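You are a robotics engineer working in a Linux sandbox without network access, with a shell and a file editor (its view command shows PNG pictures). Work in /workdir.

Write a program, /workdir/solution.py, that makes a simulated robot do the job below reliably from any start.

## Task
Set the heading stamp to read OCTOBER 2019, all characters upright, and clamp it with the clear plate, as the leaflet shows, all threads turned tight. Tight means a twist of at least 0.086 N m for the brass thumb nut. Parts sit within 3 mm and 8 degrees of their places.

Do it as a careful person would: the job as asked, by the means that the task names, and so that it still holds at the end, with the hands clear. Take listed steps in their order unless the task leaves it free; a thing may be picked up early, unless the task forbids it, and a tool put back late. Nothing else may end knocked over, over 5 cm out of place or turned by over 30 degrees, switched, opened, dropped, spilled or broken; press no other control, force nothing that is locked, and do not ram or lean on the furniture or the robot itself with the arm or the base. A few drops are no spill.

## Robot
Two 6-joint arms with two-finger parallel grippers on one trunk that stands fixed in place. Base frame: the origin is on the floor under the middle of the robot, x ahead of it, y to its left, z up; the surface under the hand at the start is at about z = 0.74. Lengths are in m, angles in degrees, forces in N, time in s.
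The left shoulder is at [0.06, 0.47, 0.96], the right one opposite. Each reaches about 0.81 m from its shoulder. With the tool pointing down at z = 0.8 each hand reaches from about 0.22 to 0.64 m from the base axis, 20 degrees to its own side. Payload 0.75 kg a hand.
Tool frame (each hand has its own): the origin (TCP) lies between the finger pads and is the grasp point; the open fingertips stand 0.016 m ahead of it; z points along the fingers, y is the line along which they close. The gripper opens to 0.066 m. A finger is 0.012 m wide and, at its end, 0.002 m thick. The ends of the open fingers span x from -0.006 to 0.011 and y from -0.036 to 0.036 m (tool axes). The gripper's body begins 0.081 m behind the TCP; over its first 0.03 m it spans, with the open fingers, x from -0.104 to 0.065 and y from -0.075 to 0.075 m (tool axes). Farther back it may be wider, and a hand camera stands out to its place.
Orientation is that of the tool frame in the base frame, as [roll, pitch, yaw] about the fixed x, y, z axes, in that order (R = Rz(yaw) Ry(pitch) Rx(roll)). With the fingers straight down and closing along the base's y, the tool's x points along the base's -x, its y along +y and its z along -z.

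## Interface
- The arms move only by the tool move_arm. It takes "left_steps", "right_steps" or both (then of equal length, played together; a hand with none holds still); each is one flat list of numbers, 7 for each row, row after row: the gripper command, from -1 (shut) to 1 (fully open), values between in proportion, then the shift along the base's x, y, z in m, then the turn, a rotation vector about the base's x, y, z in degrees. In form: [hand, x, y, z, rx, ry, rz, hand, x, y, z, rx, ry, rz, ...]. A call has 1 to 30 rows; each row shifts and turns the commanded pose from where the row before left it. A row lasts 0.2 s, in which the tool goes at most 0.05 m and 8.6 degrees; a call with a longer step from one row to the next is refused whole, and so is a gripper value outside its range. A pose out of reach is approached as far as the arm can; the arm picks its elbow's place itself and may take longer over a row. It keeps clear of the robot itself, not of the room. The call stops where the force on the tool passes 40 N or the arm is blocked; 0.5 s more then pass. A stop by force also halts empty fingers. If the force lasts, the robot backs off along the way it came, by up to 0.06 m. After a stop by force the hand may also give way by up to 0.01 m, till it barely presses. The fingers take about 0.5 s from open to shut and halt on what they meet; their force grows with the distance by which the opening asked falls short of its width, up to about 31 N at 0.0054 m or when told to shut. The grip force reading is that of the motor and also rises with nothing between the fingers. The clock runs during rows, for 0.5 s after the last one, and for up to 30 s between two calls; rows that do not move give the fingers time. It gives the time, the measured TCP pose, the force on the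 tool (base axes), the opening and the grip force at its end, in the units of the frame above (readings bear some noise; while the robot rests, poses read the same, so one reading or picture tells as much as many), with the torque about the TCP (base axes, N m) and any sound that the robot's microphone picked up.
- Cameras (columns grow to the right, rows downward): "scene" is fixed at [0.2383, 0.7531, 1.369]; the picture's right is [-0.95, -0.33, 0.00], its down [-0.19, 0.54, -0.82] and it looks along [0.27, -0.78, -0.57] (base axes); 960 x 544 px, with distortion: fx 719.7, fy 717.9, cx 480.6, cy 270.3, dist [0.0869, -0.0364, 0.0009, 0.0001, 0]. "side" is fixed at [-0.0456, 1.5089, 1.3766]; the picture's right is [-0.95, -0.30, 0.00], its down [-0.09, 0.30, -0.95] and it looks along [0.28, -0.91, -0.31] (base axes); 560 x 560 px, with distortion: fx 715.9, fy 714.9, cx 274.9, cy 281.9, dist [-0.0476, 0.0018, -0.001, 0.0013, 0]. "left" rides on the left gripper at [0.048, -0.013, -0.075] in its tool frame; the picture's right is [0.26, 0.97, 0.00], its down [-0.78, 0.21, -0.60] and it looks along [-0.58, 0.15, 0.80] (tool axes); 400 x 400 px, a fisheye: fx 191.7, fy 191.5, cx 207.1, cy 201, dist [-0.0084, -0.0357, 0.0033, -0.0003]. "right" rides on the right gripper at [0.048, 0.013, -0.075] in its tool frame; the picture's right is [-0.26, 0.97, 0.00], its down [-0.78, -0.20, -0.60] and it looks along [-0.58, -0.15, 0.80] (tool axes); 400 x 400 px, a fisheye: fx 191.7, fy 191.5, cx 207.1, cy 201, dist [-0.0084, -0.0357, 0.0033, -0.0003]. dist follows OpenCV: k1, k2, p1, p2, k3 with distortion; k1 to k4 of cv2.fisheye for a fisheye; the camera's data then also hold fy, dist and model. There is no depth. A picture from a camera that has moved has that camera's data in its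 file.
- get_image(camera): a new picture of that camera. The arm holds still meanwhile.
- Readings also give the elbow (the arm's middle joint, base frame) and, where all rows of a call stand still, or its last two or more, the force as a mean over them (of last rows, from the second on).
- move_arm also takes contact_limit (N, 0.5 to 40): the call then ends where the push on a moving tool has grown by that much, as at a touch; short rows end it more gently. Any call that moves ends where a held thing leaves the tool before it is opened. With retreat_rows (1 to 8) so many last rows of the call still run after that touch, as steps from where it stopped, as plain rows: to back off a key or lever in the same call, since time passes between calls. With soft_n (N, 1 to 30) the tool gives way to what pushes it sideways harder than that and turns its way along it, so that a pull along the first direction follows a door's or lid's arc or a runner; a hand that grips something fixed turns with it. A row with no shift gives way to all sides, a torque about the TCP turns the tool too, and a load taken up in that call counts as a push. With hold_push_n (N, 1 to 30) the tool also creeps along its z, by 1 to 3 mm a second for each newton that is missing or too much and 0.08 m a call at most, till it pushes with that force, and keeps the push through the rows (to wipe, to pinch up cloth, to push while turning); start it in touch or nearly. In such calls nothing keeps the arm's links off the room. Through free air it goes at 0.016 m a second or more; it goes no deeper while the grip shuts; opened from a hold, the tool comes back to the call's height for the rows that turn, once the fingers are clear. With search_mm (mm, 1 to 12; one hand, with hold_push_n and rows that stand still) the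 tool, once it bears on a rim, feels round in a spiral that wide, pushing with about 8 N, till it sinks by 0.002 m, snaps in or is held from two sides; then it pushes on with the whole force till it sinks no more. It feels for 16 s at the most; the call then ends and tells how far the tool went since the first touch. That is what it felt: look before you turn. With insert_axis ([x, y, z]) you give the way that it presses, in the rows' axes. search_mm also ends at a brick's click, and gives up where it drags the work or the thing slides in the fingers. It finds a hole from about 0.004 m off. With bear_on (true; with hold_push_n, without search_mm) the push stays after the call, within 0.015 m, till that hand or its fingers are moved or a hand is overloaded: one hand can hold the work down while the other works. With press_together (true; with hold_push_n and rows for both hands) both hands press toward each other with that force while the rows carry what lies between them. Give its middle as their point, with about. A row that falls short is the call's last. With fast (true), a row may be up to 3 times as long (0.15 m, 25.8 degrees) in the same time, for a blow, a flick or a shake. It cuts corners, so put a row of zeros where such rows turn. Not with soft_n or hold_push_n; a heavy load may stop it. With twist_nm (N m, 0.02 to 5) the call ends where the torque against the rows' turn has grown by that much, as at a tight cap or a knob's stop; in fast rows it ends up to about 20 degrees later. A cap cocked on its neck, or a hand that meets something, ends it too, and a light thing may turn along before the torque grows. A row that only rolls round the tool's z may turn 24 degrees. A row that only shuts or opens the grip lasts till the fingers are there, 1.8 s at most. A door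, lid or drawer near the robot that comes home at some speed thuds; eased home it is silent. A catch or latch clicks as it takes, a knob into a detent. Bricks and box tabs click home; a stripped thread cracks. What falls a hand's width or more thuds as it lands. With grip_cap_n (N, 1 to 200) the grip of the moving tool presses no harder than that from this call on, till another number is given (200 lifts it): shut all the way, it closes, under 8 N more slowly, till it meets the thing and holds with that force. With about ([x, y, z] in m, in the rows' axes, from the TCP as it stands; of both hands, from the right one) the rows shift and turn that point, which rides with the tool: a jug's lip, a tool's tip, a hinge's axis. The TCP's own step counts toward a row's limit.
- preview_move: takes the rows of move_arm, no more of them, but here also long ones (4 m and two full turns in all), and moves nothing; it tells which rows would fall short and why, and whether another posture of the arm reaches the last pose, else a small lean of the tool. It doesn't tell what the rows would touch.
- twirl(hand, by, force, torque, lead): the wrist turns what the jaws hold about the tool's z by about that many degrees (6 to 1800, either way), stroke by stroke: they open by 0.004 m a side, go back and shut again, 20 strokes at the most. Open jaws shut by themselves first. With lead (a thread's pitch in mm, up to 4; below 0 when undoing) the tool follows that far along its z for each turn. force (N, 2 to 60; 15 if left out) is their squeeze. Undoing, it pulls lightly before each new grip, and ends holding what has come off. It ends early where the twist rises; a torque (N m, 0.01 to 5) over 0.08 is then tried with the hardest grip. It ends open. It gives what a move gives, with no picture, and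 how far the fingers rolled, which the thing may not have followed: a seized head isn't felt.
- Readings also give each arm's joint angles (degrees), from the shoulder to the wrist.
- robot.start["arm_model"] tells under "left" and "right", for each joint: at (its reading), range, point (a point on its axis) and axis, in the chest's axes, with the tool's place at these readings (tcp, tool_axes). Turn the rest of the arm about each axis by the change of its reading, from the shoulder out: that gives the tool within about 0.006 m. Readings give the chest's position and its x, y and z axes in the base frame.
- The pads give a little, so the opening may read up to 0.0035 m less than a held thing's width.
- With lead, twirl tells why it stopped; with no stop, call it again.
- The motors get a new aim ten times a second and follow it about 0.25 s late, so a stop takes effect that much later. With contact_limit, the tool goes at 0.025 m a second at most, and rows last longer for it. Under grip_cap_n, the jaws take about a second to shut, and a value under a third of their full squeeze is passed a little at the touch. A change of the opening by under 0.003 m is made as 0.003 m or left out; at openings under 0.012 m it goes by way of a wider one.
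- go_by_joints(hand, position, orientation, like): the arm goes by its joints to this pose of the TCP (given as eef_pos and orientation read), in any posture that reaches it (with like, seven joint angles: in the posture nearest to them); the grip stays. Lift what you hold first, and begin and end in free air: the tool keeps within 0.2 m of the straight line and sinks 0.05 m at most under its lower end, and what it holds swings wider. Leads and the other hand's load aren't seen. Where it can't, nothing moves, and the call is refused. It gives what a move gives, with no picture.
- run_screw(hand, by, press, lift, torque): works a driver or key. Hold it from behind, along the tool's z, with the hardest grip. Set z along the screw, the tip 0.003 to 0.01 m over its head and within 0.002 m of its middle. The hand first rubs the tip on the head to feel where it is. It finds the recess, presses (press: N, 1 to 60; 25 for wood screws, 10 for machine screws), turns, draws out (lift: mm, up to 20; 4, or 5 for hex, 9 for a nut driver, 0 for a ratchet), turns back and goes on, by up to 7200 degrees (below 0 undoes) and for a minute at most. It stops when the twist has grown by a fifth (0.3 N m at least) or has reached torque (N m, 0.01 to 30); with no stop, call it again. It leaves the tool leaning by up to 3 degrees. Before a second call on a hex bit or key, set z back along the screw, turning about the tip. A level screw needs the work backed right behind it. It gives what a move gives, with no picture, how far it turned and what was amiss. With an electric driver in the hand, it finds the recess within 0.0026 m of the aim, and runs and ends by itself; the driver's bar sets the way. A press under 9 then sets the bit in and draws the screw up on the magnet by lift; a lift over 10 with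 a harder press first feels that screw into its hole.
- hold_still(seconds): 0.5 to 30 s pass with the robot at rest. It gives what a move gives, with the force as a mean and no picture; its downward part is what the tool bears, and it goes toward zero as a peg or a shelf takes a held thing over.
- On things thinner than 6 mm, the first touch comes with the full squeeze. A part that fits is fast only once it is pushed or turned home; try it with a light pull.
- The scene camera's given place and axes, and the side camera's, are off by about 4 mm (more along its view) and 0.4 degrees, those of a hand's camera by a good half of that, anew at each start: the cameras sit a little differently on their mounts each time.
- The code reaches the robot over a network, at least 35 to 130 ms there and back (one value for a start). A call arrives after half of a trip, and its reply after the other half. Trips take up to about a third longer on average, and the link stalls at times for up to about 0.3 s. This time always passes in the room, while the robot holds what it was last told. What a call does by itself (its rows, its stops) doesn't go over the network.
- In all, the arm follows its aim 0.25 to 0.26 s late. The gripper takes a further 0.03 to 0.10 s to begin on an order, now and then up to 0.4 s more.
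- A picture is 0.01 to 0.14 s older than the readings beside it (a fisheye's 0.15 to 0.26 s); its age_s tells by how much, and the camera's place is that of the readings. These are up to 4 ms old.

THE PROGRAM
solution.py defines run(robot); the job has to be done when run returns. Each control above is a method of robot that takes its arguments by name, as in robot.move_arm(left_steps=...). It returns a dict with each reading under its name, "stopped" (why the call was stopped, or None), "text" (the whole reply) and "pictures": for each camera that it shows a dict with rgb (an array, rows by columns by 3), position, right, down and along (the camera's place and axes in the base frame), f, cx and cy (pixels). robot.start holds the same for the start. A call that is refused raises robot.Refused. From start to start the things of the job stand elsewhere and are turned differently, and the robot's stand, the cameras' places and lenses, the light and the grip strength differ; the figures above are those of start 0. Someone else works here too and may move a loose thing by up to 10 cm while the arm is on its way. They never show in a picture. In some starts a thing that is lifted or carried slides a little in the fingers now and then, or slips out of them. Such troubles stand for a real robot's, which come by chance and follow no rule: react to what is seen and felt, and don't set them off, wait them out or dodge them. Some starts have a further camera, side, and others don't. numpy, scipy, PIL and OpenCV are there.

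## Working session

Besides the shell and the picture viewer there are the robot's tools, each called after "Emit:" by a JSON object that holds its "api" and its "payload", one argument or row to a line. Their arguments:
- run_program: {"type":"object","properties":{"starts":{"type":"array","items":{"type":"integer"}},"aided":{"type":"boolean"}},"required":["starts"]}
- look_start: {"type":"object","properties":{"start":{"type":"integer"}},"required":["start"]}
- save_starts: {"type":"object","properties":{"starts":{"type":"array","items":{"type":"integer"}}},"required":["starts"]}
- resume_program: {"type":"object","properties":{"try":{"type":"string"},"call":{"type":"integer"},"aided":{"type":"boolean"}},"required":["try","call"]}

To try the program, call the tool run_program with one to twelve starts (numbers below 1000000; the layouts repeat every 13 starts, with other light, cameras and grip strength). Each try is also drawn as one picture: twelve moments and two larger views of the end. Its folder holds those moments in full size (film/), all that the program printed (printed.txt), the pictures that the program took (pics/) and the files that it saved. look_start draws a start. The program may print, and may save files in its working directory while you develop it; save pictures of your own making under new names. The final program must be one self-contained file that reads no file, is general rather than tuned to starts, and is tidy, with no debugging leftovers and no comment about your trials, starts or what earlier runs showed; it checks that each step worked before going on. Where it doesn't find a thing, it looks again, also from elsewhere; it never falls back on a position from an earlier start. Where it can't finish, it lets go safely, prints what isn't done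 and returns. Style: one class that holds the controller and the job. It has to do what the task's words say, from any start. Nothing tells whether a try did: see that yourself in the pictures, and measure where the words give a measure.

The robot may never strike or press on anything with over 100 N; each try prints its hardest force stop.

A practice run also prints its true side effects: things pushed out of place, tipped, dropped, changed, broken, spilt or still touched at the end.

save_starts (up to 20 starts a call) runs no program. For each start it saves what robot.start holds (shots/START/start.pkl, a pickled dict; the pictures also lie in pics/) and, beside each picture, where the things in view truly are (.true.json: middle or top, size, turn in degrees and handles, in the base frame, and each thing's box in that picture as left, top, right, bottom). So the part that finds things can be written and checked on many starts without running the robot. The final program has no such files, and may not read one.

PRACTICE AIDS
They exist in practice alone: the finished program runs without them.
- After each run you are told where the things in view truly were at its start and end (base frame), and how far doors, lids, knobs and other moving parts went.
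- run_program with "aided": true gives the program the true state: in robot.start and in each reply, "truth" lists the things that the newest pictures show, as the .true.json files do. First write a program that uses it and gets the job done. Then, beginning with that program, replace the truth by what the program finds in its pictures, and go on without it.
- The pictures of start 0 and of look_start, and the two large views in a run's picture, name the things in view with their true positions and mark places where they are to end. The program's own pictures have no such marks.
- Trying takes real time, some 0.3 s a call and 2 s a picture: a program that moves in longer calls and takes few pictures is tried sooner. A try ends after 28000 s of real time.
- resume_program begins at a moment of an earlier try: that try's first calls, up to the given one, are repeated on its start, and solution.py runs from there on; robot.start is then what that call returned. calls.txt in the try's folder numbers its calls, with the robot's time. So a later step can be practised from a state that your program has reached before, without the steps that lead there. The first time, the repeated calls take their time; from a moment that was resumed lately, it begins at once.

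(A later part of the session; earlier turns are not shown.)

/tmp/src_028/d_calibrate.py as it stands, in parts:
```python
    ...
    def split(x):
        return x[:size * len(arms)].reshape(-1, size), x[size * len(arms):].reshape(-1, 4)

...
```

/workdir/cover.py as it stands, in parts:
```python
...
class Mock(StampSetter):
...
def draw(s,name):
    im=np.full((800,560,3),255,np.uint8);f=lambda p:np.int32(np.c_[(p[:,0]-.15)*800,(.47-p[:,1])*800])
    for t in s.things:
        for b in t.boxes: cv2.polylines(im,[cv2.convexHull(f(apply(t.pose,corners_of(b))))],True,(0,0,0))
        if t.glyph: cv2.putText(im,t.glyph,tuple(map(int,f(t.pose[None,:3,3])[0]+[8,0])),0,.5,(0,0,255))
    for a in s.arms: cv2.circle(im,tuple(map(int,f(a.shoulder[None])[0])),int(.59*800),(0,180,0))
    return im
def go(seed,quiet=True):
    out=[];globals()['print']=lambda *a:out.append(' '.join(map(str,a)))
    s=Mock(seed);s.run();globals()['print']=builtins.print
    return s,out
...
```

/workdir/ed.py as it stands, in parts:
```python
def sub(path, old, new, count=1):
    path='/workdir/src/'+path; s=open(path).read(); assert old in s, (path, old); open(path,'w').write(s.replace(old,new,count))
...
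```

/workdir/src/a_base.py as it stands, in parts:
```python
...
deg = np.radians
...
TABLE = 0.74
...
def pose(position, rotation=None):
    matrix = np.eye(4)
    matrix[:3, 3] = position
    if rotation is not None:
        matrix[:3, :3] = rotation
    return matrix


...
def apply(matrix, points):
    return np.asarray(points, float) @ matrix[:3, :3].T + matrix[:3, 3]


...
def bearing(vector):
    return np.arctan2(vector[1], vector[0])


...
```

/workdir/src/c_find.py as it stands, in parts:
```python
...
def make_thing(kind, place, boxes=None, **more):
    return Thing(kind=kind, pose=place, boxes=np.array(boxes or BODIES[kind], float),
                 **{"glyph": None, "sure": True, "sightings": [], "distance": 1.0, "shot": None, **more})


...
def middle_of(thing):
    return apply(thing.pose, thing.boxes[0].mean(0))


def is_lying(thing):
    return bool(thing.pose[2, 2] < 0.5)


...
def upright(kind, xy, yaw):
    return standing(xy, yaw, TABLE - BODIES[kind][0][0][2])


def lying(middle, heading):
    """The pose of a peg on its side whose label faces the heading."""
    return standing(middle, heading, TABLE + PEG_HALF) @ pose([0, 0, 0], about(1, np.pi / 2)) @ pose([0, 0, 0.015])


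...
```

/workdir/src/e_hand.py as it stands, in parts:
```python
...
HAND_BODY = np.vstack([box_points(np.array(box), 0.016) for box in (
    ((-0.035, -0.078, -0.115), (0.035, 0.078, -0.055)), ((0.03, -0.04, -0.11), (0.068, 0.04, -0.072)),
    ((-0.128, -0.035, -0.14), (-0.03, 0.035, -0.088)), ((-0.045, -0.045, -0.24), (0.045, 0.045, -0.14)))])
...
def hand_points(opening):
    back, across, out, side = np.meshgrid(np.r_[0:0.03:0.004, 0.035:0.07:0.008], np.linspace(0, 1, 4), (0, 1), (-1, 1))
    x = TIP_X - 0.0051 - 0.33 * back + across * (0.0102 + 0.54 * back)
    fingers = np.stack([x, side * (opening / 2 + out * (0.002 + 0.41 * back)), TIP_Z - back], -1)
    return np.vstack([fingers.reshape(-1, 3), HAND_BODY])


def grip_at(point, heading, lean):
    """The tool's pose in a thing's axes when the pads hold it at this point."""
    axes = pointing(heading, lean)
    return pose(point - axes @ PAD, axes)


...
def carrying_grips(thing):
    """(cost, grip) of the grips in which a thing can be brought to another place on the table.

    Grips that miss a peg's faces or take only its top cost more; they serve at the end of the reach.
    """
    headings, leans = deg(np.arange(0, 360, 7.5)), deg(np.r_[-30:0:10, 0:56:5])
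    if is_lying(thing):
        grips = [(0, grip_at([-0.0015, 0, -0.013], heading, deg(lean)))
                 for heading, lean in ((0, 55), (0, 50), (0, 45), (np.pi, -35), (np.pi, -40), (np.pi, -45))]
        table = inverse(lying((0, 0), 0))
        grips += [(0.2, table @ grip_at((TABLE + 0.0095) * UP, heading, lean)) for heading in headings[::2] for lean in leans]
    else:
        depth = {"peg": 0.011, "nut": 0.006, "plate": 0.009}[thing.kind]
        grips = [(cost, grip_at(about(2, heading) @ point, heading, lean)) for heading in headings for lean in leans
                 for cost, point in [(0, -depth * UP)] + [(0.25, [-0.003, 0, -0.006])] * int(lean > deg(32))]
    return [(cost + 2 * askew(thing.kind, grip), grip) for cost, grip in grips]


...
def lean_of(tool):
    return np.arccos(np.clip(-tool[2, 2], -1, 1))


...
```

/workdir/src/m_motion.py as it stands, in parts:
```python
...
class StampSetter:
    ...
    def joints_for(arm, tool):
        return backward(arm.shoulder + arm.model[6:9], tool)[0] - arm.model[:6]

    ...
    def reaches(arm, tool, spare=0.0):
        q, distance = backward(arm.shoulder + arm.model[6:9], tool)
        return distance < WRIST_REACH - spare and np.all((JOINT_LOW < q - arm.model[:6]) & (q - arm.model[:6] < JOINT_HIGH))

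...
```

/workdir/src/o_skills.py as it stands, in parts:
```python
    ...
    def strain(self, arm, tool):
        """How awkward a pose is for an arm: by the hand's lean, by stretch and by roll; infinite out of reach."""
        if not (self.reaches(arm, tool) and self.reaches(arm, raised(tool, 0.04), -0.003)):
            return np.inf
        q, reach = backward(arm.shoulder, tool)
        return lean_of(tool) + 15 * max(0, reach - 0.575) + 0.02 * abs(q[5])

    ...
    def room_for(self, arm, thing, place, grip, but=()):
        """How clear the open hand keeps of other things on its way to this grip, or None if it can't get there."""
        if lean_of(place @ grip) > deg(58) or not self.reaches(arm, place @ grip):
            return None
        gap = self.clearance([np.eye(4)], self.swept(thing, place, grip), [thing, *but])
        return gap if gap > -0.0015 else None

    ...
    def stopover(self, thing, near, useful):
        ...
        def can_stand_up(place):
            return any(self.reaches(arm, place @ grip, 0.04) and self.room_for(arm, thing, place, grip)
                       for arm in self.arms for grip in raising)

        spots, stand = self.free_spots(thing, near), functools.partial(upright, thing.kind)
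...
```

```bash
cd /workdir; cat src/p_*.py src/z_dev.py; cat cov.sh cover.py
```

```text
    # ------------------------------------------------------------ the plate

    def loose(self, kind):
        return [thing for thing in self.things if thing.kind == kind and thing not in self.mounted]

    def pick(self, kind, near):
        if not self.loose(kind):
            self.look_for(lambda: self.loose(kind))
        return min(self.loose(kind), key=lambda thing: norm(thing.pose[:2, 3] - near[:2]))

    def plate_pose(self, height=LEDGE + PEG_HEIGHT, turn=0.0):
        return self.frame.pose @ pose([0, 0, height + KNOB_HEIGHT], about(2, turn))

    def sight(self, shot, kind, place, within):
        """Where a picture shows the plate's knob or a nut near this place, or None."""
        fit = fit_round(shot.view, self.camera(shot), kind, place)
        print("   sits", kind, np.round((inverse(place) @ fit.pose)[:2, 3] * 1e3, 1), round(fit.score, 2), round(fit.shown, 2))
        good = fit.score > (0.45 if kind == "nut" else 0.2) and norm(fit.pose[:2, 3] - place[:2, 3]) < within
        return fit.pose if good else None

    def set_plate(self):
        plate = self.pick("plate", self.frame.pose[:3, 3])
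        arm = self.fetch(plate, [self.plate_pose(turn=turn) for turn in (0, np.pi)])
        if arm is None:
            return
        turn = min((0, np.pi), key=lambda turn: self.strain(arm, self.plate_pose(turn=turn) @ arm.grip))

        def holes():
            place = inverse(self.frame.pose) @ self.tool(arm) @ inverse(arm.grip)
            return apply(place, [(x, 0, -KNOB_HEIGHT) for x in (-STUD_X, STUD_X)])

        for twist in deg([0, 0, 0.7, -0.7, 1.4, -1.4]):
            def goal(height):
                return self.plate_pose(height, turn + twist) @ arm.grip

            self.hover_over_frame(arm, lambda: goal(STUD_HEIGHT + 0.01))
            self.glide(arm, goal(STUD_HEIGHT + 0.006), goal(STUD_HEIGHT - 0.009), back=raised)
            print("   plate peck", round(np.degrees(lean_of(self.tool(arm)))), np.round(holes() * 1e3, 1).tolist(), self.reply[arm.name + "_wrist_force"])
            if holes()[:, 2].max() > STUD_HEIGHT - 0.0055:
                self.feel_down(arm, 5, 2.5)
                print("   plate search", np.round(holes() * 1e3, 1).tolist(), (self.reply["stopped"] or "")[30:])
            else:
                self.move(arm, raised(self.tool(arm), -0.008), stride=0.004)
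                print("   plate seat", np.round(holes() * 1e3, 1).tolist())
            if holes()[:, 2].max() < STUD_HEIGHT - 0.008:
                self.release(arm, self.plate_pose(turn=turn))
                return self.check_plate(arm, plate)
        raise Setback("the plate won't go onto the studs")

    def check_plate(self, arm, plate):
        """Makes sure that the plate's knob is over the frame's middle, if need be from several sides."""
        for turns in (None, ANY_SIDE, (1.6, 2.6), (-1.6, -2.6)):
            shot = self.shoot_at(arm, plate.pose[:3, 3], 0.14, turns) if turns else self.shoot(arm)
            if shot and (self.check_frame(shot) or not turns) and self.sight(shot, "plate", plate.pose, 0.003) is not None:
                return self.mounted.append(plate)
        self.forget(plate)
        self.lost_at = plate.pose[:3, 3]
        raise Setback("the plate isn't on the studs")

    # ------------------------------------------------------------ bringing the frame within reach

    def stud(self, k, frame=None):
        return (self.frame.pose if frame is None else frame) @ pose([STUD_X * (2 * k - 1), 0, STUD_HEIGHT])

    def stretch(self, frame, studs=(0, 1)):
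        """How far the farthest of these studs is from its nearest shoulder."""
        return max(min(norm((self.stud(k, frame)[:3, 3] - arm.shoulder - arm.model[6:9])[:2]) for arm in self.arms) for k in studs)

    def dragged(self, k, heading, studs, reach, but):
        """The frame's poses as stud k is drawn toward the heading till these studs are within a reach; None if it meets something."""
        poses, lever = [self.frame.pose], STUD_X * (2 * k - 1)
        least = min(0.012, self.clearance(poses, FRAME_BODY, but) - 0.001)
        while self.stretch(poses[-1], studs) > reach:
            step = 0.004 * about(2, heading - yaw_of(poses[-1]))[:, 0]
            turn = step[1] * lever / (lever ** 2 + 0.055 ** 2)
            poses.append(poses[-1] @ pose(step - [0, turn * lever, 0], about(2, turn)))
            if len(poses) > 40 or self.clearance(poses[-1:], FRAME_BODY, but) < least:
                return None
        return poses

    def handle(self, k):
        """Where a stud or the nut on it is gripped, and its width there."""
        nut = self.nut_on(k)
        return (raised(nut.pose, -0.005)[:3, 3], 2 * NUT_RADIUS) if nut else (raised(self.stud(k), -0.001)[:3, 3], 0.006)

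    def slide_frame(self):
        """Draws the frame along the table by a stud, since a nut can only be turned from straight above."""
        ways, riders = [], self.riders()
        parts = [part for part in self.loose_parts() if part not in riders]
        far = max((0, 1), key=lambda k: self.stretch(self.frame.pose, [k]))
        aims = [(k, (0, 1), EASY_REACH - 0.012, 0) for k in (0, 1)] + [(far, [far], self.stretch(self.frame.pose) - 0.045, 1)]
        for (k, studs, reach, more_pulls), heading in itertools.product(aims, deg(np.arange(90, 271, 15))):
            poses, (start, width) = self.dragged(k, heading, studs, reach, riders + parts + [self.frame]), self.handle(k)
            if poses is None:
                continue
            gaps = [[distance_to(part, apply(place, FRAME_BODY)).min() for place in poses] for part in parts]
            struck, hand = [part for part, gap in zip(parts, gaps) if min(gap) < min(0.012, gap[0] - 0.001)], hand_points(width + 0.012)
            for arm, lean in itertools.product(self.arms, deg(np.arange(0, 36, 5))):
                tools = [grip_at(end, bearing(start - arm.shoulder), lean) for end in (start, apply(poses[-1] @ inverse(poses[0]), start))]
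                cost = max(self.strain(arm, tool) for tool in tools) + 0.05 * len(poses) + more_pulls + 2 * len(struck)
                if cost < np.inf and self.clearance(tools, hand, [self.frame] + self.mounted) > 0.001:
                    ways.append((cost, struck, arm, k, poses, tools))
        if not ways:
            raise Setback("there is no room to draw the frame nearer")
        _, struck, arm, k, poses, tools = min(ways, key=lambda way: way[0])
        if struck:
            self.move_aside(struck, *poses)
        else:
            self.draw_frame(arm, k, poses, tools)

    def draw_frame(self, arm, k, poses, tools):
        grip, shift, width = inverse(self.frame.pose) @ tools[0], (tools[1] - tools[0])[:3, 3], self.handle(k)[1]
        arm.opening = width + 0.016
        self.hover_over_frame(arm, lambda: drawn_back(self.frame.pose @ grip, 0.03))
        self.descend(arm, self.frame.pose @ grip)
        self.set_opening(arm, 0.0)
        start = self.tool(arm)
        print("   slide", arm.name, k, np.round(shift, 3), round(np.degrees(lean_of(start))), arm.width, round(self.stretch(self.frame.pose), 3))
        if abs(arm.width - width + 0.001) < 0.003:
            with contextlib.suppress(Setback):
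                self.move(arm, shifted(start, shift + 0.004 * unit(shift)), stride=0.004)
            print("   slid", np.round((self.tool(arm) - start)[:3, 3], 3), self.reply[arm.name + "_wrist_force"], arm.width, self.reply["stopped"])
            share = np.clip((self.tool(arm) - start)[:3, 3] @ shift / (shift @ shift), 0, 1)
            self.put_frame(poses[round(share * (len(poses) - 1))])
        with contextlib.suppress(Setback):
            self.let_go(arm, width + 0.018)
        self.view_frame(arm)

    # ------------------------------------------------------------ the nuts

    def nut_on(self, k):
        return next((nut for nut in self.mounted if nut.kind == "nut" and nut.stud == k), None)

    def nut_pose(self, k, depth):
        """Where a nut is when its foot lies so deep under the top of a stud."""
        return raised(self.stud(k), NUT_HEIGHT - depth)

    def wound_back(self, arm, place, grip):
        """The tool's pose for holding a nut at a place, with the wrist wound back for a stroke."""
        return place @ pose([0, 0, 0], about(2, self.joints_for(arm, place @ grip)[5] + STROKE / 2)) @ grip

    def stroke(self, arm, tool, angle, twist):
        """Turns the hand from a pose about the nut in its fingers; tells whether the nut's twist has stopped it."""
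        turns = np.linspace(0, angle, int(abs(angle) / deg(8)) + 2)[1:]
        with contextlib.suppress(Setback):
            self.follow(arm, [self.joints_for(arm, tool @ pose(PAD, about(2, turn)) @ pose(-PAD)) for turn in turns], twist_nm=twist)
        return "torque" in (self.reply["stopped"] or "")

    def start_nut(self, k):
        """Sets a nut on a stud and gives it its first turn."""
        nut = self.pick("nut", self.stud(k)[:3, 3])
        arm = self.fetch(nut, [self.nut_pose(k, 0) @ pose([0, 0, 0], about(2, turn)) for turn in deg(np.arange(0, 360, 60))])
        if arm is None:
            return

        def goal(depth):
            return self.wound_back(arm, self.nut_pose(k, depth), arm.grip)

        def foot():
            return apply(inverse(self.stud(k)) @ self.tool(arm) @ inverse(arm.grip), -NUT_HEIGHT * UP)

        for _ in range(3):
            self.hover_over_frame(arm, lambda: goal(-0.01))
            self.glide(arm, goal(-0.006), goal(LEAD_IN + 0.001), back=raised)
            print("   nut peck", np.round(foot() * 1e3, 1), self.reply[arm.name + "_wrist_force"])
            self.stroke(arm, goal(LEAD_IN), STROKE, TIGHT)
            print("   nut roll", np.round(foot() * 1e3, 1), self.reply[arm.name + "_wrist_force"], self.reply["stopped"])
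            turned = arm.q[5] + STROKE / 2
            if arm.width < 0.004 or not self.reply["stopped"] and foot()[2] < -0.002 and norm(foot()[:2]) < 0.006:
                nut.stud, nut.turned, nut.seated, nut.stops, arm.held = k, turned, False, 0, None
                nut.pose = self.nut_pose(k, LEAD_IN)
                self.things.append(nut)
                self.mounted.append(nut)
                self.let_go(arm, 0.032)
                return
            self.stroke(arm, self.tool(arm), -turned - deg(10), TIGHT)
        raise Setback("the nut won't go onto its stud")

    def grip_nut(self, arm, nut):
        """Finds a nut on its stud and grips it with the wrist wound back."""
        depth, grip = min(LEAD_IN + THREAD * nut.turned / (2 * np.pi), SEAT), final_grips("nut")[0]
        for _ in range(2):
            nut.pose, arm.opening = self.nut_pose(nut.stud, depth), 0.032
            self.hover(arm, raised(self.wound_back(arm, nut.pose, grip), 0.025), raised)
            seen = self.sight(self.shoot(arm), "nut", nut.pose, 0.006)
            if seen is not None:
                self.put_frame(shifted(self.frame.pose, (seen - nut.pose)[:3, 3]))
                self.descend(arm, self.wound_back(arm, seen, grip))
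                self.set_opening(arm, 0.0)
                if 0.015 < arm.width < 0.021:
                    return
                self.let_go(arm, 0.032)
                raise Setback("the fingers have missed the nut")
            self.view_frame(arm)
            if not self.frame_in_reach():
                raise Setback("the frame has moved out of reach")
        self.mounted.remove(nut)
        self.forget(nut)
        self.lost_at = nut.pose[:3, 3]
        raise Setback("the nut isn't on its stud")

    def turn_nut(self, nut, angle, twist):
        """One stroke on a nut on its stud; tells whether it has ended at that twist."""
        arm = self.nearest_arm(nut.pose[:3, 3])
        self.grip_nut(arm, nut)
        start = arm.q[5]
        stopped = self.stroke(arm, self.tool(arm), angle, twist)
        nut.turned += arm.q[5] - start
        print("   stroke", nut.stud, twist, round(np.degrees(nut.turned)), round(np.degrees(arm.q[5] - start)), stopped, arm.width,
              np.round((apply(self.tool(arm), PAD) - nut.pose[:3, 3]) * 1e3, 1), [t["yaw"] for t in self.reply.get("truth", []) if "nut" in t["name"]], self.reply.get("sound") or "")
        self.let_go(arm, 0.032)
        return stopped

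    def run_down(self, nut, most=np.inf):
        nut.seated = self.turn_nut(nut, min(STROKE, most - nut.turned), SEATED) and nut.turned > RUN_DOWN - 3 * np.pi

    def tighten(self, nut):
        """Counts a stop at the full twist; a second one has to come at once.

        Strokes are short here: fingers that slip on a tight nut roll off it and drag the frame.
        """
        before = nut.turned
        if self.turn_nut(nut, SHORT_STROKE, TIGHT) and (not nut.stops or nut.turned - before < deg(22)):
            nut.stops += 1

    # ------------------------------------------------------------ the job

    def pocket_done(self, k):
        return any(self.pocket_of(peg) == k and self.is_set(peg) for peg in self.things)

    def frame_in_reach(self):
        return self.stretch(self.frame.pose) < EASY_REACH + 0.005 * (len(self.mounted) > 1)

    def steps(self):
        """The job in its order: each step's name, whether it is done, what brings it on, and how often that is tried."""
        partial = functools.partial
        yield "looking over the table", self.things, self.survey, 3
        yield "finding the frame", self.frame, self.look_for_frame, 2
        if not self.mounted:
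            name = "drawing the empty frame nearer"
            yield name, self.frame_in_reach() or self.tries[name] > 6 or any(map(self.is_set, self.things)), self.slide_frame, 7
            for k, glyph in enumerate(WORDS):
                yield f"setting peg {k + 1}, {glyph}", self.pocket_done(k), partial(self.set_peg, k), 14
            yield "reading the words", self.proofread, self.read_words, 4
            yield "laying the plate on", False, self.set_plate, 8
        yield "drawing the frame nearer", self.frame_in_reach(), self.slide_frame, 9
        for k in (0, 1):
            yield f"starting nut {k + 1}", self.nut_on(k), partial(self.start_nut, k), 8
            nut = self.nut_on(k)
            yield f"running nut {k + 1} down", nut.seated or nut.turned > RUN_DOWN - deg(20), partial(self.run_down, nut, RUN_DOWN), 18
        nuts = [self.nut_on(k) for k in (1, 0)]
        for nut in nuts:
            yield f"seating nut {nut.stud + 1}", nut.seated, partial(self.run_down, nut), 7
        for stops, nut in itertools.product((1, 2), nuts):
            name = f"tightening nut {nut.stud + 1}"
            yield name, nut.stops >= stops or self.tries[name] >= 5 * stops, partial(self.tighten, nut), 10
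        yield "feeling the full twist on both nuts", all(nut.stops for nut in nuts), None, 0

    def attempt(self, action):
        """Runs an action with empty hands; a setback only ends it."""
        try:
            for arm in self.arms:
                if arm.held:
                    self.empty_hand(arm)
            action()
        except (Setback, self.robot.Refused) as setback:
            print("Setback:", setback)

    def withdraw(self):
        for arm in self.arms:
            arm.opening = FULL_OPENING
            self.park(arm)

    def run(self):
        while step := next((step for step in self.steps() if not step[1]), None):
            name, _, action, most = step
            self.tries[name] += 1
            if self.tries[name] > most:
                break
            if self.tries[name] == 1:
                print(name, self.reply["time_s"])
            self.attempt(action)
        for _ in range(3):
            if not all(arm.parked for arm in self.arms):
                self.attempt(self.withdraw)
        print(f"Not done: {step[0]}, and what follows it." if step else "Done.")


def run(robot):
    StampSetter(robot).run()


import pickle, traceback, builtins, base64, zlib, io
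builtins.Thing = Thing; Thing.__module__ = 'builtins'
SNAP = None
class _P(pickle.Pickler):
    def persistent_id(self, o): return 1 if isinstance(o, np.ndarray) and o.size > 100000 else None
class _U(pickle.Unpickler):
    def persistent_load(self, i): return None
class _Counted:
    def __init__(s, r): s.r = r; s.n = 0; s.start = r.start; s.Refused = r.Refused
    def __getattr__(s, name):
        def g(*a, **k):
            s.n += 1; s.last = getattr(s.r, name)(*a, **k)
            odd = [l for l in s.last['text'].split('\n') if name != 'get_image' and l and not l.startswith(('left_', 'right_', 'chest', 'time_s', 'truth', 'left joints allow', 'right joints allow')) and 'sank and bears' not in l]
            if odd: print('   text', name, odd)
            if name == 'go_by_joints': print('   sync')
            return s.last
        return g
def run(robot):
    robot = _Counted(robot); log = []; snaps = {}
    if SNAP:
        s = StampSetter.__new__(StampSetter); robot.n, state = _U(io.BytesIO(zlib.decompress(base64.b64decode(SNAP)))).load()
        s.proofread = True; s.tries = collections.Counter(); vars(s).update(state); s.robot = robot
        for t in s.mounted: t.stops = getattr(t, 'stops', 0); t.seated = getattr(t, 'seated', False)
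    else:
        s = StampSetter(robot)
    shoot = s.shoot
    globals()['print'] = lambda *a: builtins.print('[%d]' % robot.n, *a, file=open('log.txt', 'a'))
    def logged(arm):
        shot = shoot(arm)
        log.append(dict(call=robot.n, hand=arm.name, q=arm.q, view=SimpleNamespace(**{**vars(shot.view), 'rgb': np.uint8(shot.view.rgb)}), truth=robot.last.get('truth'), width=arm.width, grip=arm.grip,
                        held=arm.held and arm.held.kind, glyph=arm.held and arm.held.glyph, tool=s.tool(arm), mount=arm.fingers and mount_of(arm),
                        things=[(t.kind, t.glyph, t.pose.copy(), t.boxes) for t in s.things]))
        return shot
    s.shoot = logged
    def snap():
        f = io.BytesIO(); _P(f).dump((robot.n, {k: v for k, v in vars(s).items() if k != 'robot' and not callable(v)} | {'reply': {k: v for k, v in s.reply.items() if k != 'pictures'}}))
        snaps[robot.n] = base64.b64encode(zlib.compress(f.getvalue())).decode()
    for name in ('slide_frame', 'set_peg', 'set_plate', 'start_nut', 'run_down', 'tighten'):
        def wrapf(f):
            def g(*a):
                snap(); return f(*a)
            return g
        if hasattr(s, name): setattr(s, name, wrapf(getattr(s, name)))
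    try:
        globals().get('experiment', StampSetter.run)(s)
    except Exception:
        print(traceback.format_exc())
    snap()
    pickle.dump(log, open('log.pkl', 'wb')); pickle.dump(snaps, open('snaps.pkl', 'wb'))
#!/bin/bash
cd /workdir; export OMP_NUM_THREADS=1 OPENBLAS_NUM_THREADS=1; N=${1:-40}
(timeout 560 python3 cover.py 0 $N > /tmp/c0.txt 2>&1 &  timeout 560 python3 cover.py $N $((2*N)) > /tmp/c1.txt 2>&1; wait)
cat /tmp/c0.txt /tmp/c1.txt > /tmp/c.txt; echo done $(grep -c Done /tmp/c.txt) of $(wc -l < /tmp/c.txt); grep -v Done /tmp/c.txt | cut -c1-150
import sys,time,builtins
src=''.join(open(f).read() for f in sorted(__import__('glob').glob('/workdir/src/[a-e]_*.py'))+sorted(__import__('glob').glob('/workdir/src/[m-p]_*.py')))
exec(compile(src,'all','exec'))
def layout(seed):
    R=np.random.default_rng(seed);U=R.uniform;T=[]
    SH=np.array([[.06,.47],[.06,-.47]])
    def pts(t): return apply(t.pose,np.vstack([box_points(b,.01) for b in t.boxes]))
    def put(make,gap,far=.74):
        for _ in range(3000):
            t=make()
            if norm(middle_of(t)[:2]-SH).min()<far and all(distance_to(o,pts(t)).min()>gap*(2 if o.kind=='leaflet' else 1) for o in T) and pts(t)[:,0].min()>.22: T.append(t);return t
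        raise ValueError
    T.append(make_thing('leaflet',standing([U(.68,.76),U(-.22,-.02)])@pose([0,0,0],about(1,deg(25))),[((0,-.24,0),(.2,.24,.31))]))
    for c,h,n,gl in(((U(.52,.56),U(.09,.21)),(.09,.064),(4,3),'NVM'),((U(.38,.52),U(-.38,-.23)),(.066,.043),(3,2),'83')):
        r=make_thing('rack',standing(c,np.pi/2),[((-h[0],-h[1],0),(*h,RACK_HEIGHT))]);T.append(r)
        for g,k in zip(gl,R.permutation(n[0]*n[1])):
            T.append(make_thing('peg',r.pose@pose([(k%n[0]-(n[0]-1)/2)*.043,(k//n[0]-(n[1]-1)/2)*.042,.041]),glyph=g,votes={(g,0):1}))
    frame=put(lambda:make_thing("frame",standing([U(.32,.53),U(-.17,.02)],U(0,7))),.02)
    put(lambda:make_thing('plate',upright('plate',[U(.31,.65),U(-.2,.1)],deg(U(60,120)))),.015,.7)
    lie=R.integers(11) if U()<.3 else -1
    for k,g in enumerate(WORDS):
        xy=lambda:[U(.27,.7),U(-.31,.36) if k<7 else U(-.49,.02)]
        if k==lie: put(lambda:make_thing('peg',lying(xy(),U(0,7)),hidden=g),.02,.68)
        else: put(lambda:make_thing('peg',upright('peg',xy(),U(0,7)),glyph=g,votes={(g,0):1},distance=.1),.02)
    for k in(0,1): put(lambda:make_thing('nut',upright('nut',[U(.27,.7),U(-.49,.02)],0)),.02,.7)
    return T,frame
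class Mock(StampSetter):
    def __init__(s,seed):
        s.robot=SimpleNamespace(Refused=KeyError);s.reply={'time_s':0}
        s.stand = make_thing("stand", np.eye(4), [((-0.3, -0.7, 0), (0.165, 0.7, 0.84))])
        while True:
            try: s.things,s.frame=layout(seed);break
            except ValueError: seed+=100000
        s.old_tracks,s.lost_at,s.sweeps,s.mounted,s.proofread,s.tries=[],None,0,[],True,collections.Counter()
        R=np.random.default_rng(seed)
        s.arms=[SimpleNamespace(name=h,shoulder=np.array([.06,y,.96]),model=MODEL_SPREAD*R.normal(size=len(MODEL_SPREAD))*.7,held=None,grip=None,parked=True,width=.016,opening=.066) for h,y in zip(HANDS,(.47,-.47))]
        s.log=[];s.moves=0
    def look_at(s,*a,**k): return None
    def confirm(s,t):
        if t.glyph=='?': t.glyph=t.hidden;t.votes={(t.glyph,0):1};t.pose=t.pose@pose([0,0,0],about(2,np.pi/2*np.random.randint(4)))
        return True
    def take(s,arm,t,grip):
        s.log.append((t.kind,t.glyph,arm.name,round(np.degrees(lean_of(t.pose@grip))),round(np.degrees(askew(t.kind,grip))),s.room_for(arm,t,t.pose,grip)))
        s.forget(t);arm.held,arm.grip=t,grip;s.moves+=1
    def set_down(s,arm,place):
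        t=arm.held
        if t.kind=='peg' and not t.glyph and place[2,2]>.5: t.glyph,t.votes='?',{}
        t.pose=place;s.things.append(t);arm.held=None
    def insert(s,arm,k): s.set_down(arm,s.pocket_pose(k))
    def recalibrate(s): pass
    def set_plate(s):
        p=s.pick('plate',s.frame.pose[:3,3]);arm=s.fetch(p,[s.plate_pose(turn=t) for t in(0,np.pi)])
        if arm: s.set_down(arm,s.plate_pose());s.mounted.append(p)
    def start_nut(s,k):
        nut=s.pick('nut',s.stud(k)[:3,3]);arm=s.fetch(nut,[s.nut_pose(k,0)@pose([0,0,0],about(2,t)) for t in deg(np.arange(0,360,60))])
        if arm: s.set_down(arm,s.nut_pose(k,SEAT));s.mounted.append(nut);nut.stud,nut.seated,nut.stops,nut.turned=k,True,2,0
    def draw_frame(s,arm,k,poses,tools): s.put_frame(poses[-1])
    def withdraw(s): pass
    def look_for(s,f): raise Setback('missing')
def draw(s,name):
    im=np.full((800,560,3),255,np.uint8);f=lambda p:np.int32(np.c_[(p[:,0]-.15)*800,(.47-p[:,1])*800])
    for t in s.things:
        for b in t.boxes: cv2.polylines(im,[cv2.convexHull(f(apply(t.pose,corners_of(b))))],True,(0,0,0))
        if t.glyph: cv2.putText(im,t.glyph,tuple(map(int,f(t.pose[None,:3,3])[0]+[8,0])),0,.5,(0,0,255))
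    for a in s.arms: cv2.circle(im,tuple(map(int,f(a.shoulder[None])[0])),int(.59*800),(0,180,0))
    return im
def go(seed,quiet=True):
    out=[];globals()['print']=lambda *a:out.append(' '.join(map(str,a)))
    s=Mock(seed);s.run();globals()['print']=builtins.print
    return s,out
if __name__=='__main__':
    for seed in range(int(sys.argv[1]),int(sys.argv[2])):
        t=time.time();s,out=go(seed)
        tight=[(l[0],l[1],l[3],l[4],round(l[5]*1e3,1)) for l in s.log if l[5]<.003 or l[4]>20]
        builtins.print(seed,out[-1][:40],s.moves,round(time.time()-t),sorted(set(o[9:] for o in out if o.startswith('Setback'))),str(tight).replace('np.float64',''),flush=True)
```

```bash
cd /workdir; cat > t31.py <<'E'
import sys
exec(open('cover.py').read().split("if __name__")[0])
ims=[]
for seed in map(int,sys.argv[1:]):
    a=Mock(seed);ims.append(draw(a,''))
    s,out=go(seed)
    print(seed,[o for o in out if not o.startswith('   ')])
    for l in s.log: print('  ',l)
    ims.append(draw(s,''))
cv2.imwrite('view/a.png',cv2.resize(np.hstack(ims),None,fx=1300/560/len(ims),fy=1300/560/len(ims),interpolation=cv2.INTER_AREA))
E
OMP_NUM_THREADS=1 python3 t31.py 27 48
```

```text
27 ['setting peg 1, O 0', 'setting peg 2, C 0', 'setting peg 3, T 0', 'setting peg 4, O 0', 'Not done: setting peg 4, O, and what follows it.']
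   ('peg', 'O', 'right', 12, 0, np.float64(0.028387635972250025))
   ('peg', 'C', 'left', 40, 0, np.float64(0.00706076428103466))
   ('peg', 'C', 'right', 0, 0, np.float64(0.01145001850481378))
   ('peg', 'T', 'right', 0, 0, 0.03)
   ('peg', None, 'left', 0, 0, 0.03)
   ('peg', None, 'left', 0, 0, np.float64(0.026597974188697922))
   ('peg', None, 'left', 0, 0, np.float64(0.026597974188697922))
   ('peg', None, 'left', 0, 0, np.float64(0.026597974188697922))
   ('peg', None, 'left', 0, 0, np.float64(0.026597974188697922))
   ('peg', None, 'left', 0, 0, np.float64(0.026597974188697922))
   ('peg', None, 'left', 0, 0, np.float64(0.026597974188697922))
   ('peg', None, 'left', 0, 0, np.float64(0.026597974188697922))
   ('peg', None, 'left', 0, 0, np.float64(0.026597974188697922))
   ('peg', None, 'left', 0, 0, np.float64(0.026597974188697922))
   ('peg', None, 'left', 0, 0, np.float64(0.026597974188697922))
   ('peg', None, 'left', 0, 0, np.float64(0.026597974188697922))
   ('peg', None, 'left', 0, 0, np.float64(0.026597974188697922))
   ('peg', None, 'left', 0, 0, np.float64(0.026597974188697922))
48 ['setting peg 1, O 0', 'setting peg 2, C 0', 'setting peg 3, T 0', 'setting peg 4, O 0', 'Not done: setting peg 4, O, and what follows it.']
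   ('peg', 'O', 'left', 4, 0, 0.03)
   ('peg', 'C', 'left', 24, 0, 0.03)
   ('peg', 'T', 'right', 0, 0, np.float64(0.018631276884083288))
   ('peg', 'T', 'left', 16, 0, np.float64(0.02942534814127602))
   ('peg', None, 'left', 0, 0, 0.03)
   ('peg', None, 'left', 0, 0, np.float64(0.010353520252308322))
   ('peg', None, 'left', 0, 0, np.float64(0.010353520252308322))
   ('peg', None, 'left', 0, 0, np.float64(0.010353520252308322))
   ('peg', None, 'left', 0, 0, np.float64(0.010353520252308322))
   ('peg', None, 'left', 0, 0, np.float64(0.010353520252308322))
   ('peg', None, 'left', 0, 0, np.float64(0.010353520252308322))
   ('peg', None, 'left', 0, 0, np.float64(0.010353520252308322))
   ('peg', None, 'left', 0, 0, np.float64(0.010353520252308322))
   ('peg', None, 'left', 0, 0, np.float64(0.010353520252308322))
   ('peg', None, 'left', 0, 0, np.float64(0.010353520252308322))
   ('peg', None, 'left', 0, 0, np.float64(0.010353520252308322))
   ('peg', None, 'left', 0, 0, np.float64(0.010353520252308322))
   ('peg', None, 'left', 0, 0, np.float64(0.010353520252308322))
```

```bash
cd /workdir; cat > t32.py <<'E'
import sys
exec(open('cover.py').read().split("if __name__")[0])
for seed in map(int,sys.argv[1:]):
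    s,out=go(seed)
    for t in s.things:
        if t.kind=='peg' and is_lying(t):
            print(seed,middle_of(t),np.degrees(bearing(t.pose[:3,2])))
            raising = [grip for cost, grip in carrying_grips(t) if cost < 0.1]
            for arm in s.arms:
                for g in raising:
                    tool=t.pose@g
                    print(arm.name,round(np.degrees(lean_of(tool))),s.reaches(arm,tool,.04),s.room_for(arm,t,t.pose,g),s.strain(arm,tool),np.round(np.degrees(s.joints_for(arm,tool))), round(np.degrees(lean_of(g))))
    if seed==6: print(s.log)
E
OMP_NUM_THREADS=1 python3 t32.py 27 48 6
```

```text
27 [0.41925    0.01870096 0.748     ] 59.99999999999999
left 35 True None 0.6381103191256362 [-40.  57. -28. -39.  60. -78.] 55
left 40 True None 0.7236706137690025 [-38.  58. -27. -44.  61. -73.] 50
left 45 True None 0.8093570060415887 [-37.  59. -27. -50.  62. -69.] 45
left 55 True None 1.0013018031267604 [-35.  62. -28. -60.  67. 119.] 35
left 50 True None 0.9127577964067054 [-36.  60. -27. -55.  64. 115.] 40
left 45 True 0.00422792206135782 0.8240437614558666 [-37.  59. -27. -50.  62. 111.] 45
right 35 False None inf [ 56.  82. -79.  -4. 124.  -6.] 55
right 40 False None inf [ 56.  83. -79.  -4. 128.  -6.] 50
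right 45 False None inf [ 56.  83. -79.  -5. 132.  -6.] 45
right 55 False None inf [ 56.  85. -79.  -6. 140. 173.] 35
right 50 False None inf [ 56.  84. -79.  -6. 136. 174.] 40
right 45 False None inf [ 56.  83. -79.  -5. 132. 174.] 45
48 [0.41925    0.09870096 0.748     ] 59.99999999999999
left 35 True None 0.6338378958995755 [-32.  48.  -9. -45.  57. -63.] 55
left 40 True None 0.7194532651794348 [-30.  50.  -9. -51.  59. -59.] 50
left 45 True None 0.8052509575169315 [-28.  51. -10. -55.  62. -54.] 45
left 55 True None 1.00512890598502 [-26.  55. -11. -64.  69. 132.] 35
left 50 True None 0.9167413512159228 [-27.  53. -10. -60.  65. 129.] 40
left 45 True 0.00422792206135782 0.8281725863244961 [-29.  51.  -9. -55.  62. 125.] 45
right 35 False None inf [ 57.  81. -79.  -3. 122.  -1.] 55
right 40 False None inf [ 57.  82. -79.  -3. 126.  -1.] 50
right 45 False None inf [ 57.  83. -79.  -4. 130.  -2.] 45
right 55 False None inf [ 57.  84. -79.  -4. 139. 178.] 35
right 50 False None inf [ 57.  84. -79.  -4. 134. 178.] 40
right 45 False None inf [ 57.  83. -79.  -4. 130. 178.] 45
6 [ 0.3185 -0.2     0.748 ] 0.0
left 35 False None inf [-61.  81. -78. -31. 103. -66.] 55
left 40 False None inf [-60.  82. -78. -35. 105. -66.] 50
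left 45 False None inf [-59.  83. -78. -39. 107. -66.] 45
left 55 False None inf [-58.  84. -78. -48. 111. 113.] 35
left 50 False None inf [-59.  83. -78. -44. 109. 113.] 40
left 45 False None inf [-59.  82. -78. -39. 107. 113.] 45
right 35 True None 0.6196213195548855 [34. 45. -2. 20. 75. 27.] 55
right 40 True None 0.706613404375202 [33. 48. -6. 21. 80. 26.] 50
right 45 True None 0.7937072680683478 [ 32.  52. -10.  23.  86.  26.] 45
right 55 True None 1.014502885247256 [  31.   57.  -17.   26.   97. -154.] 35
right 50 True None 0.9272419694050447 [  32.   54.  -13.   24.   91. -154.] 40
right 45 True -0.001458369439657492 0.8398890602585093 [  33.   50.   -9.   23.   86. -154.] 45
[('peg', 'O', 'right', 0, 0, 0.03), ('peg', 'C', 'right', 15, 0, 0.03), ('peg', 'C', 'right', 0, 0, np.float64(0.01990288735071877)), ('peg', 'T', 'right', 50, 8, np.float64(0.012526180572090413)), ('peg', 'T', 'right', 0, 0, np.float64(0.020776011389793073)), ('peg', 'O', 'left', 0, 0, 0.03), ('peg', 'O', 'right', 0, 0, 0.03), ('peg', 'B', 'left', 30, 0, np.float64(0.023314864081770748)), ('peg', 'B', 'right', 0, 0, np.float64(0.020583345821272473)), ('peg', 'E', 'left', 35, 0, np.float64(0.01423404908124133)), ('peg', 'E', 'right', 0, 0, np.float64(0.026602923133217778)), ('peg', 'R', 'right', 0, 0, np.float64(0.026569669530482773)), ('peg', '2', 'right', 35, 0, 0.03), ('peg', '2', 'right', 0, 0, np.float64(0.01145001850481378)), ('peg', None, 'right', 0, 0, 0.03), ('peg', None, 'right', 0, 0, np.float64(0.01643834710354769)), ('peg', None, 'right', 0, 0, np.float64(0.01643834710354769)), ('peg', None, 'right', 0, 0, np.float64(0.01643834710354769)), ('peg', None, 'right', 0, 0, np.float64(0.01643834710354769)), ('peg', None, 'right', 0, 0, np.float64(0.01643834710354769)), ('peg', None, 'right',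 0, 0, np.float64(0.01643834710354769)), ('peg', None, 'right', 0, 0, np.float64(0.01643834710354769)), ('peg', None, 'right', 0, 0, np.float64(0.01643834710354769)), ('peg', None, 'right', 0, 0, np.float64(0.01643834710354769)), ('peg', None, 'right', 0, 0, np.float64(0.01643834710354769)), ('peg', None, 'right', 0, 0, np.float64(0.01643834710354769)), ('peg', None, 'right', 0, 0, np.float64(0.01643834710354769)), ('peg', None, 'right', 0, 0, np.float64(0.01643834710354769))]
```

```bash
cd /workdir; cat > t33.py <<'E'
import sys
exec(open('cover.py').read().split("if __name__")[0])
t=make_thing('peg',lying((0,0),0))
for heading,lean in [(0,l) for l in (60,55,50,45,40,35)]+[(np.pi,-l) for l in (30,35,40,45,50,55)]:
    g=grip_at([-0.0015, 0, -0.013], heading, deg(lean))
    P=hand_points(.026);nb=len(HAND_BODY)
    o=[]
    for pl in (t.pose,upright('peg',(0,0),0)):
        z=apply(pl@g,P)[:,2]-TABLE
        o+=[round(np.degrees(lean_of(pl@g))),round(z[:-nb].min()*1e3,1),round(z[-nb:].min()*1e3,1)]
    print(round(heading),lean,o)
E
python3 t33.py; grep -h "took.*None" runs/03*/log.txt
```

```text
0 60 [30, np.float64(3.0), np.float64(29.7), 60, np.float64(12.5), np.float64(5.2)]
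0 55 [35, np.float64(2.9), np.float64(15.5), 55, np.float64(12.4), np.float64(14.4)]
0 50 [40, np.float64(2.8), np.float64(1.1), 50, np.float64(12.3), np.float64(23.6)]
0 45 [45, np.float64(2.9), np.float64(-13.1), 45, np.float64(12.4), np.float64(32.7)]
0 40 [50, np.float64(2.9), np.float64(-27.2), 40, np.float64(12.4), np.float64(41.8)]
0 35 [55, np.float64(3.0), np.float64(-41.0), 35, np.float64(12.6), np.float64(50.7)]
3 -30 [60, np.float64(2.0), np.float64(-5.3), 30, np.float64(13.5), np.float64(40.2)]
3 -35 [55, np.float64(1.9), np.float64(3.9), 35, np.float64(13.4), np.float64(26.0)]
3 -40 [50, np.float64(1.8), np.float64(13.1), 40, np.float64(13.3), np.float64(11.6)]
3 -45 [45, np.float64(1.9), np.float64(22.2), 45, np.float64(13.4), np.float64(-2.6)]
3 -50 [40, np.float64(1.9), np.float64(31.3), 50, np.float64(13.4), np.float64(-16.7)]
3 -55 [35, np.float64(2.1), np.float64(40.2), 55, np.float64(13.5), np.float64(-30.5)]
[376]    took right plate None width 0.0149 lean 30 room 0.03
[388]    took right plate None width 0.0146 lean 0 room 0.03
[403]    took right nut None width 0.0175 lean 0 room 0.022
[479]    took right nut None width 0.0181 lean 30 room 0.03
[492]    took right nut None width 0.0181 lean 0 room 0.021
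[337]    took right plate None width 0.0145 lean 35 room 0.013
[348]    took right plate None width 0.0148 lean 16 room 0.03
[363]    took right nut None width 0.0177 lean 5 room 0.023
[375]    took left nut None width 0.018 lean 0 room 0.015
[456]    took right nut None width 0.0174 lean 0 room 0.03
[302]    took right plate None width 0.0148 lean 30 room 0.008
[313]    took right plate None width 0.0148 lean 0 room 0.03
[328]    took right nut None width 0.0179 lean 0 room 0.03
[404]    took right nut None width 0.0182 lean 0 room 0.03
[308]    took right peg None width 0.0148 lean 0 room 0.03
[325]    took right peg None width 0.0148 lean 35 room 0.001
[348]    took right plate None width 0.0148 lean 15 room 0.008
[358]    took right plate None width 0.0146 lean 0 room 0.03
[371]    took right nut None width 0.0176 lean 0 room 0.03
[447]    took right nut None width 0.0176 lean 0 room 0.007
[345]    took right plate None width 0.0147 lean 12 room 0.03
[360]    took right nut None width 0.0179 lean 0 room 0.018
[434]    took right nut None width 0.0176 lean 0 room 0.029
[378]    took left plate None width 0.0147 lean 36 room 0.009
[317]    took right plate None width 0.0148 lean 12 room 0.018
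[334]    took right nut None width 0.0179 lean 15 room 0.03
[344]    took right nut None width 0.0175 lean 0 room 0.01
[417]    took right nut None width 0.0175 lean 0 room 0.03
[210]    took left peg None width 0.0148 lean 10 room 0.018
[237]    took left peg None width 0.0148 lean 35 room 0.007
[406]    took right plate None width 0.0148 lean 35 room 0.03
[416]    took right plate None width 0.0148 lean 0 room 0.03
[431]    took right nut None width 0.0175 lean 0 room 0.03
[442]    took left nut None width 0.0179 lean 0 room 0.014
[516]    took right nut None width 0.0175 lean 0 room 0.02
```

```bash
cd /workdir; python3 - <<'E'
from ed import *
sub('e_hand.py','''        grips = [(0, grip_at([-0.0015, 0, -0.013], heading, deg(lean)))
                 for heading, lean in ((0, 55), (0, 50), (0, 45), (np.pi, -35), (np.pi, -40), (np.pi, -45))]
''','''        grips = [(0, grip_at([-0.0015, 0, -0.013], heading, deg(lean))) for heading, lean in ((0, 55), (np.pi, -40))]
''')
sub('o_skills.py','''            return any(self.reaches(arm, place @ grip, 0.04) and self.room_for(arm, thing, place, grip)
                       for arm in self.arms for grip in raising)
''','''            return any(self.reaches(arm, place @ grip, 0.04) and (self.room_for(arm, thing, place, grip) or 0) > 0.008
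                       for arm in self.arms for grip in raising)
''')
E
./build.sh src/z_dev.py; ./cov.sh 70
```

```text
2005 solution.py
done 140 of 140
```

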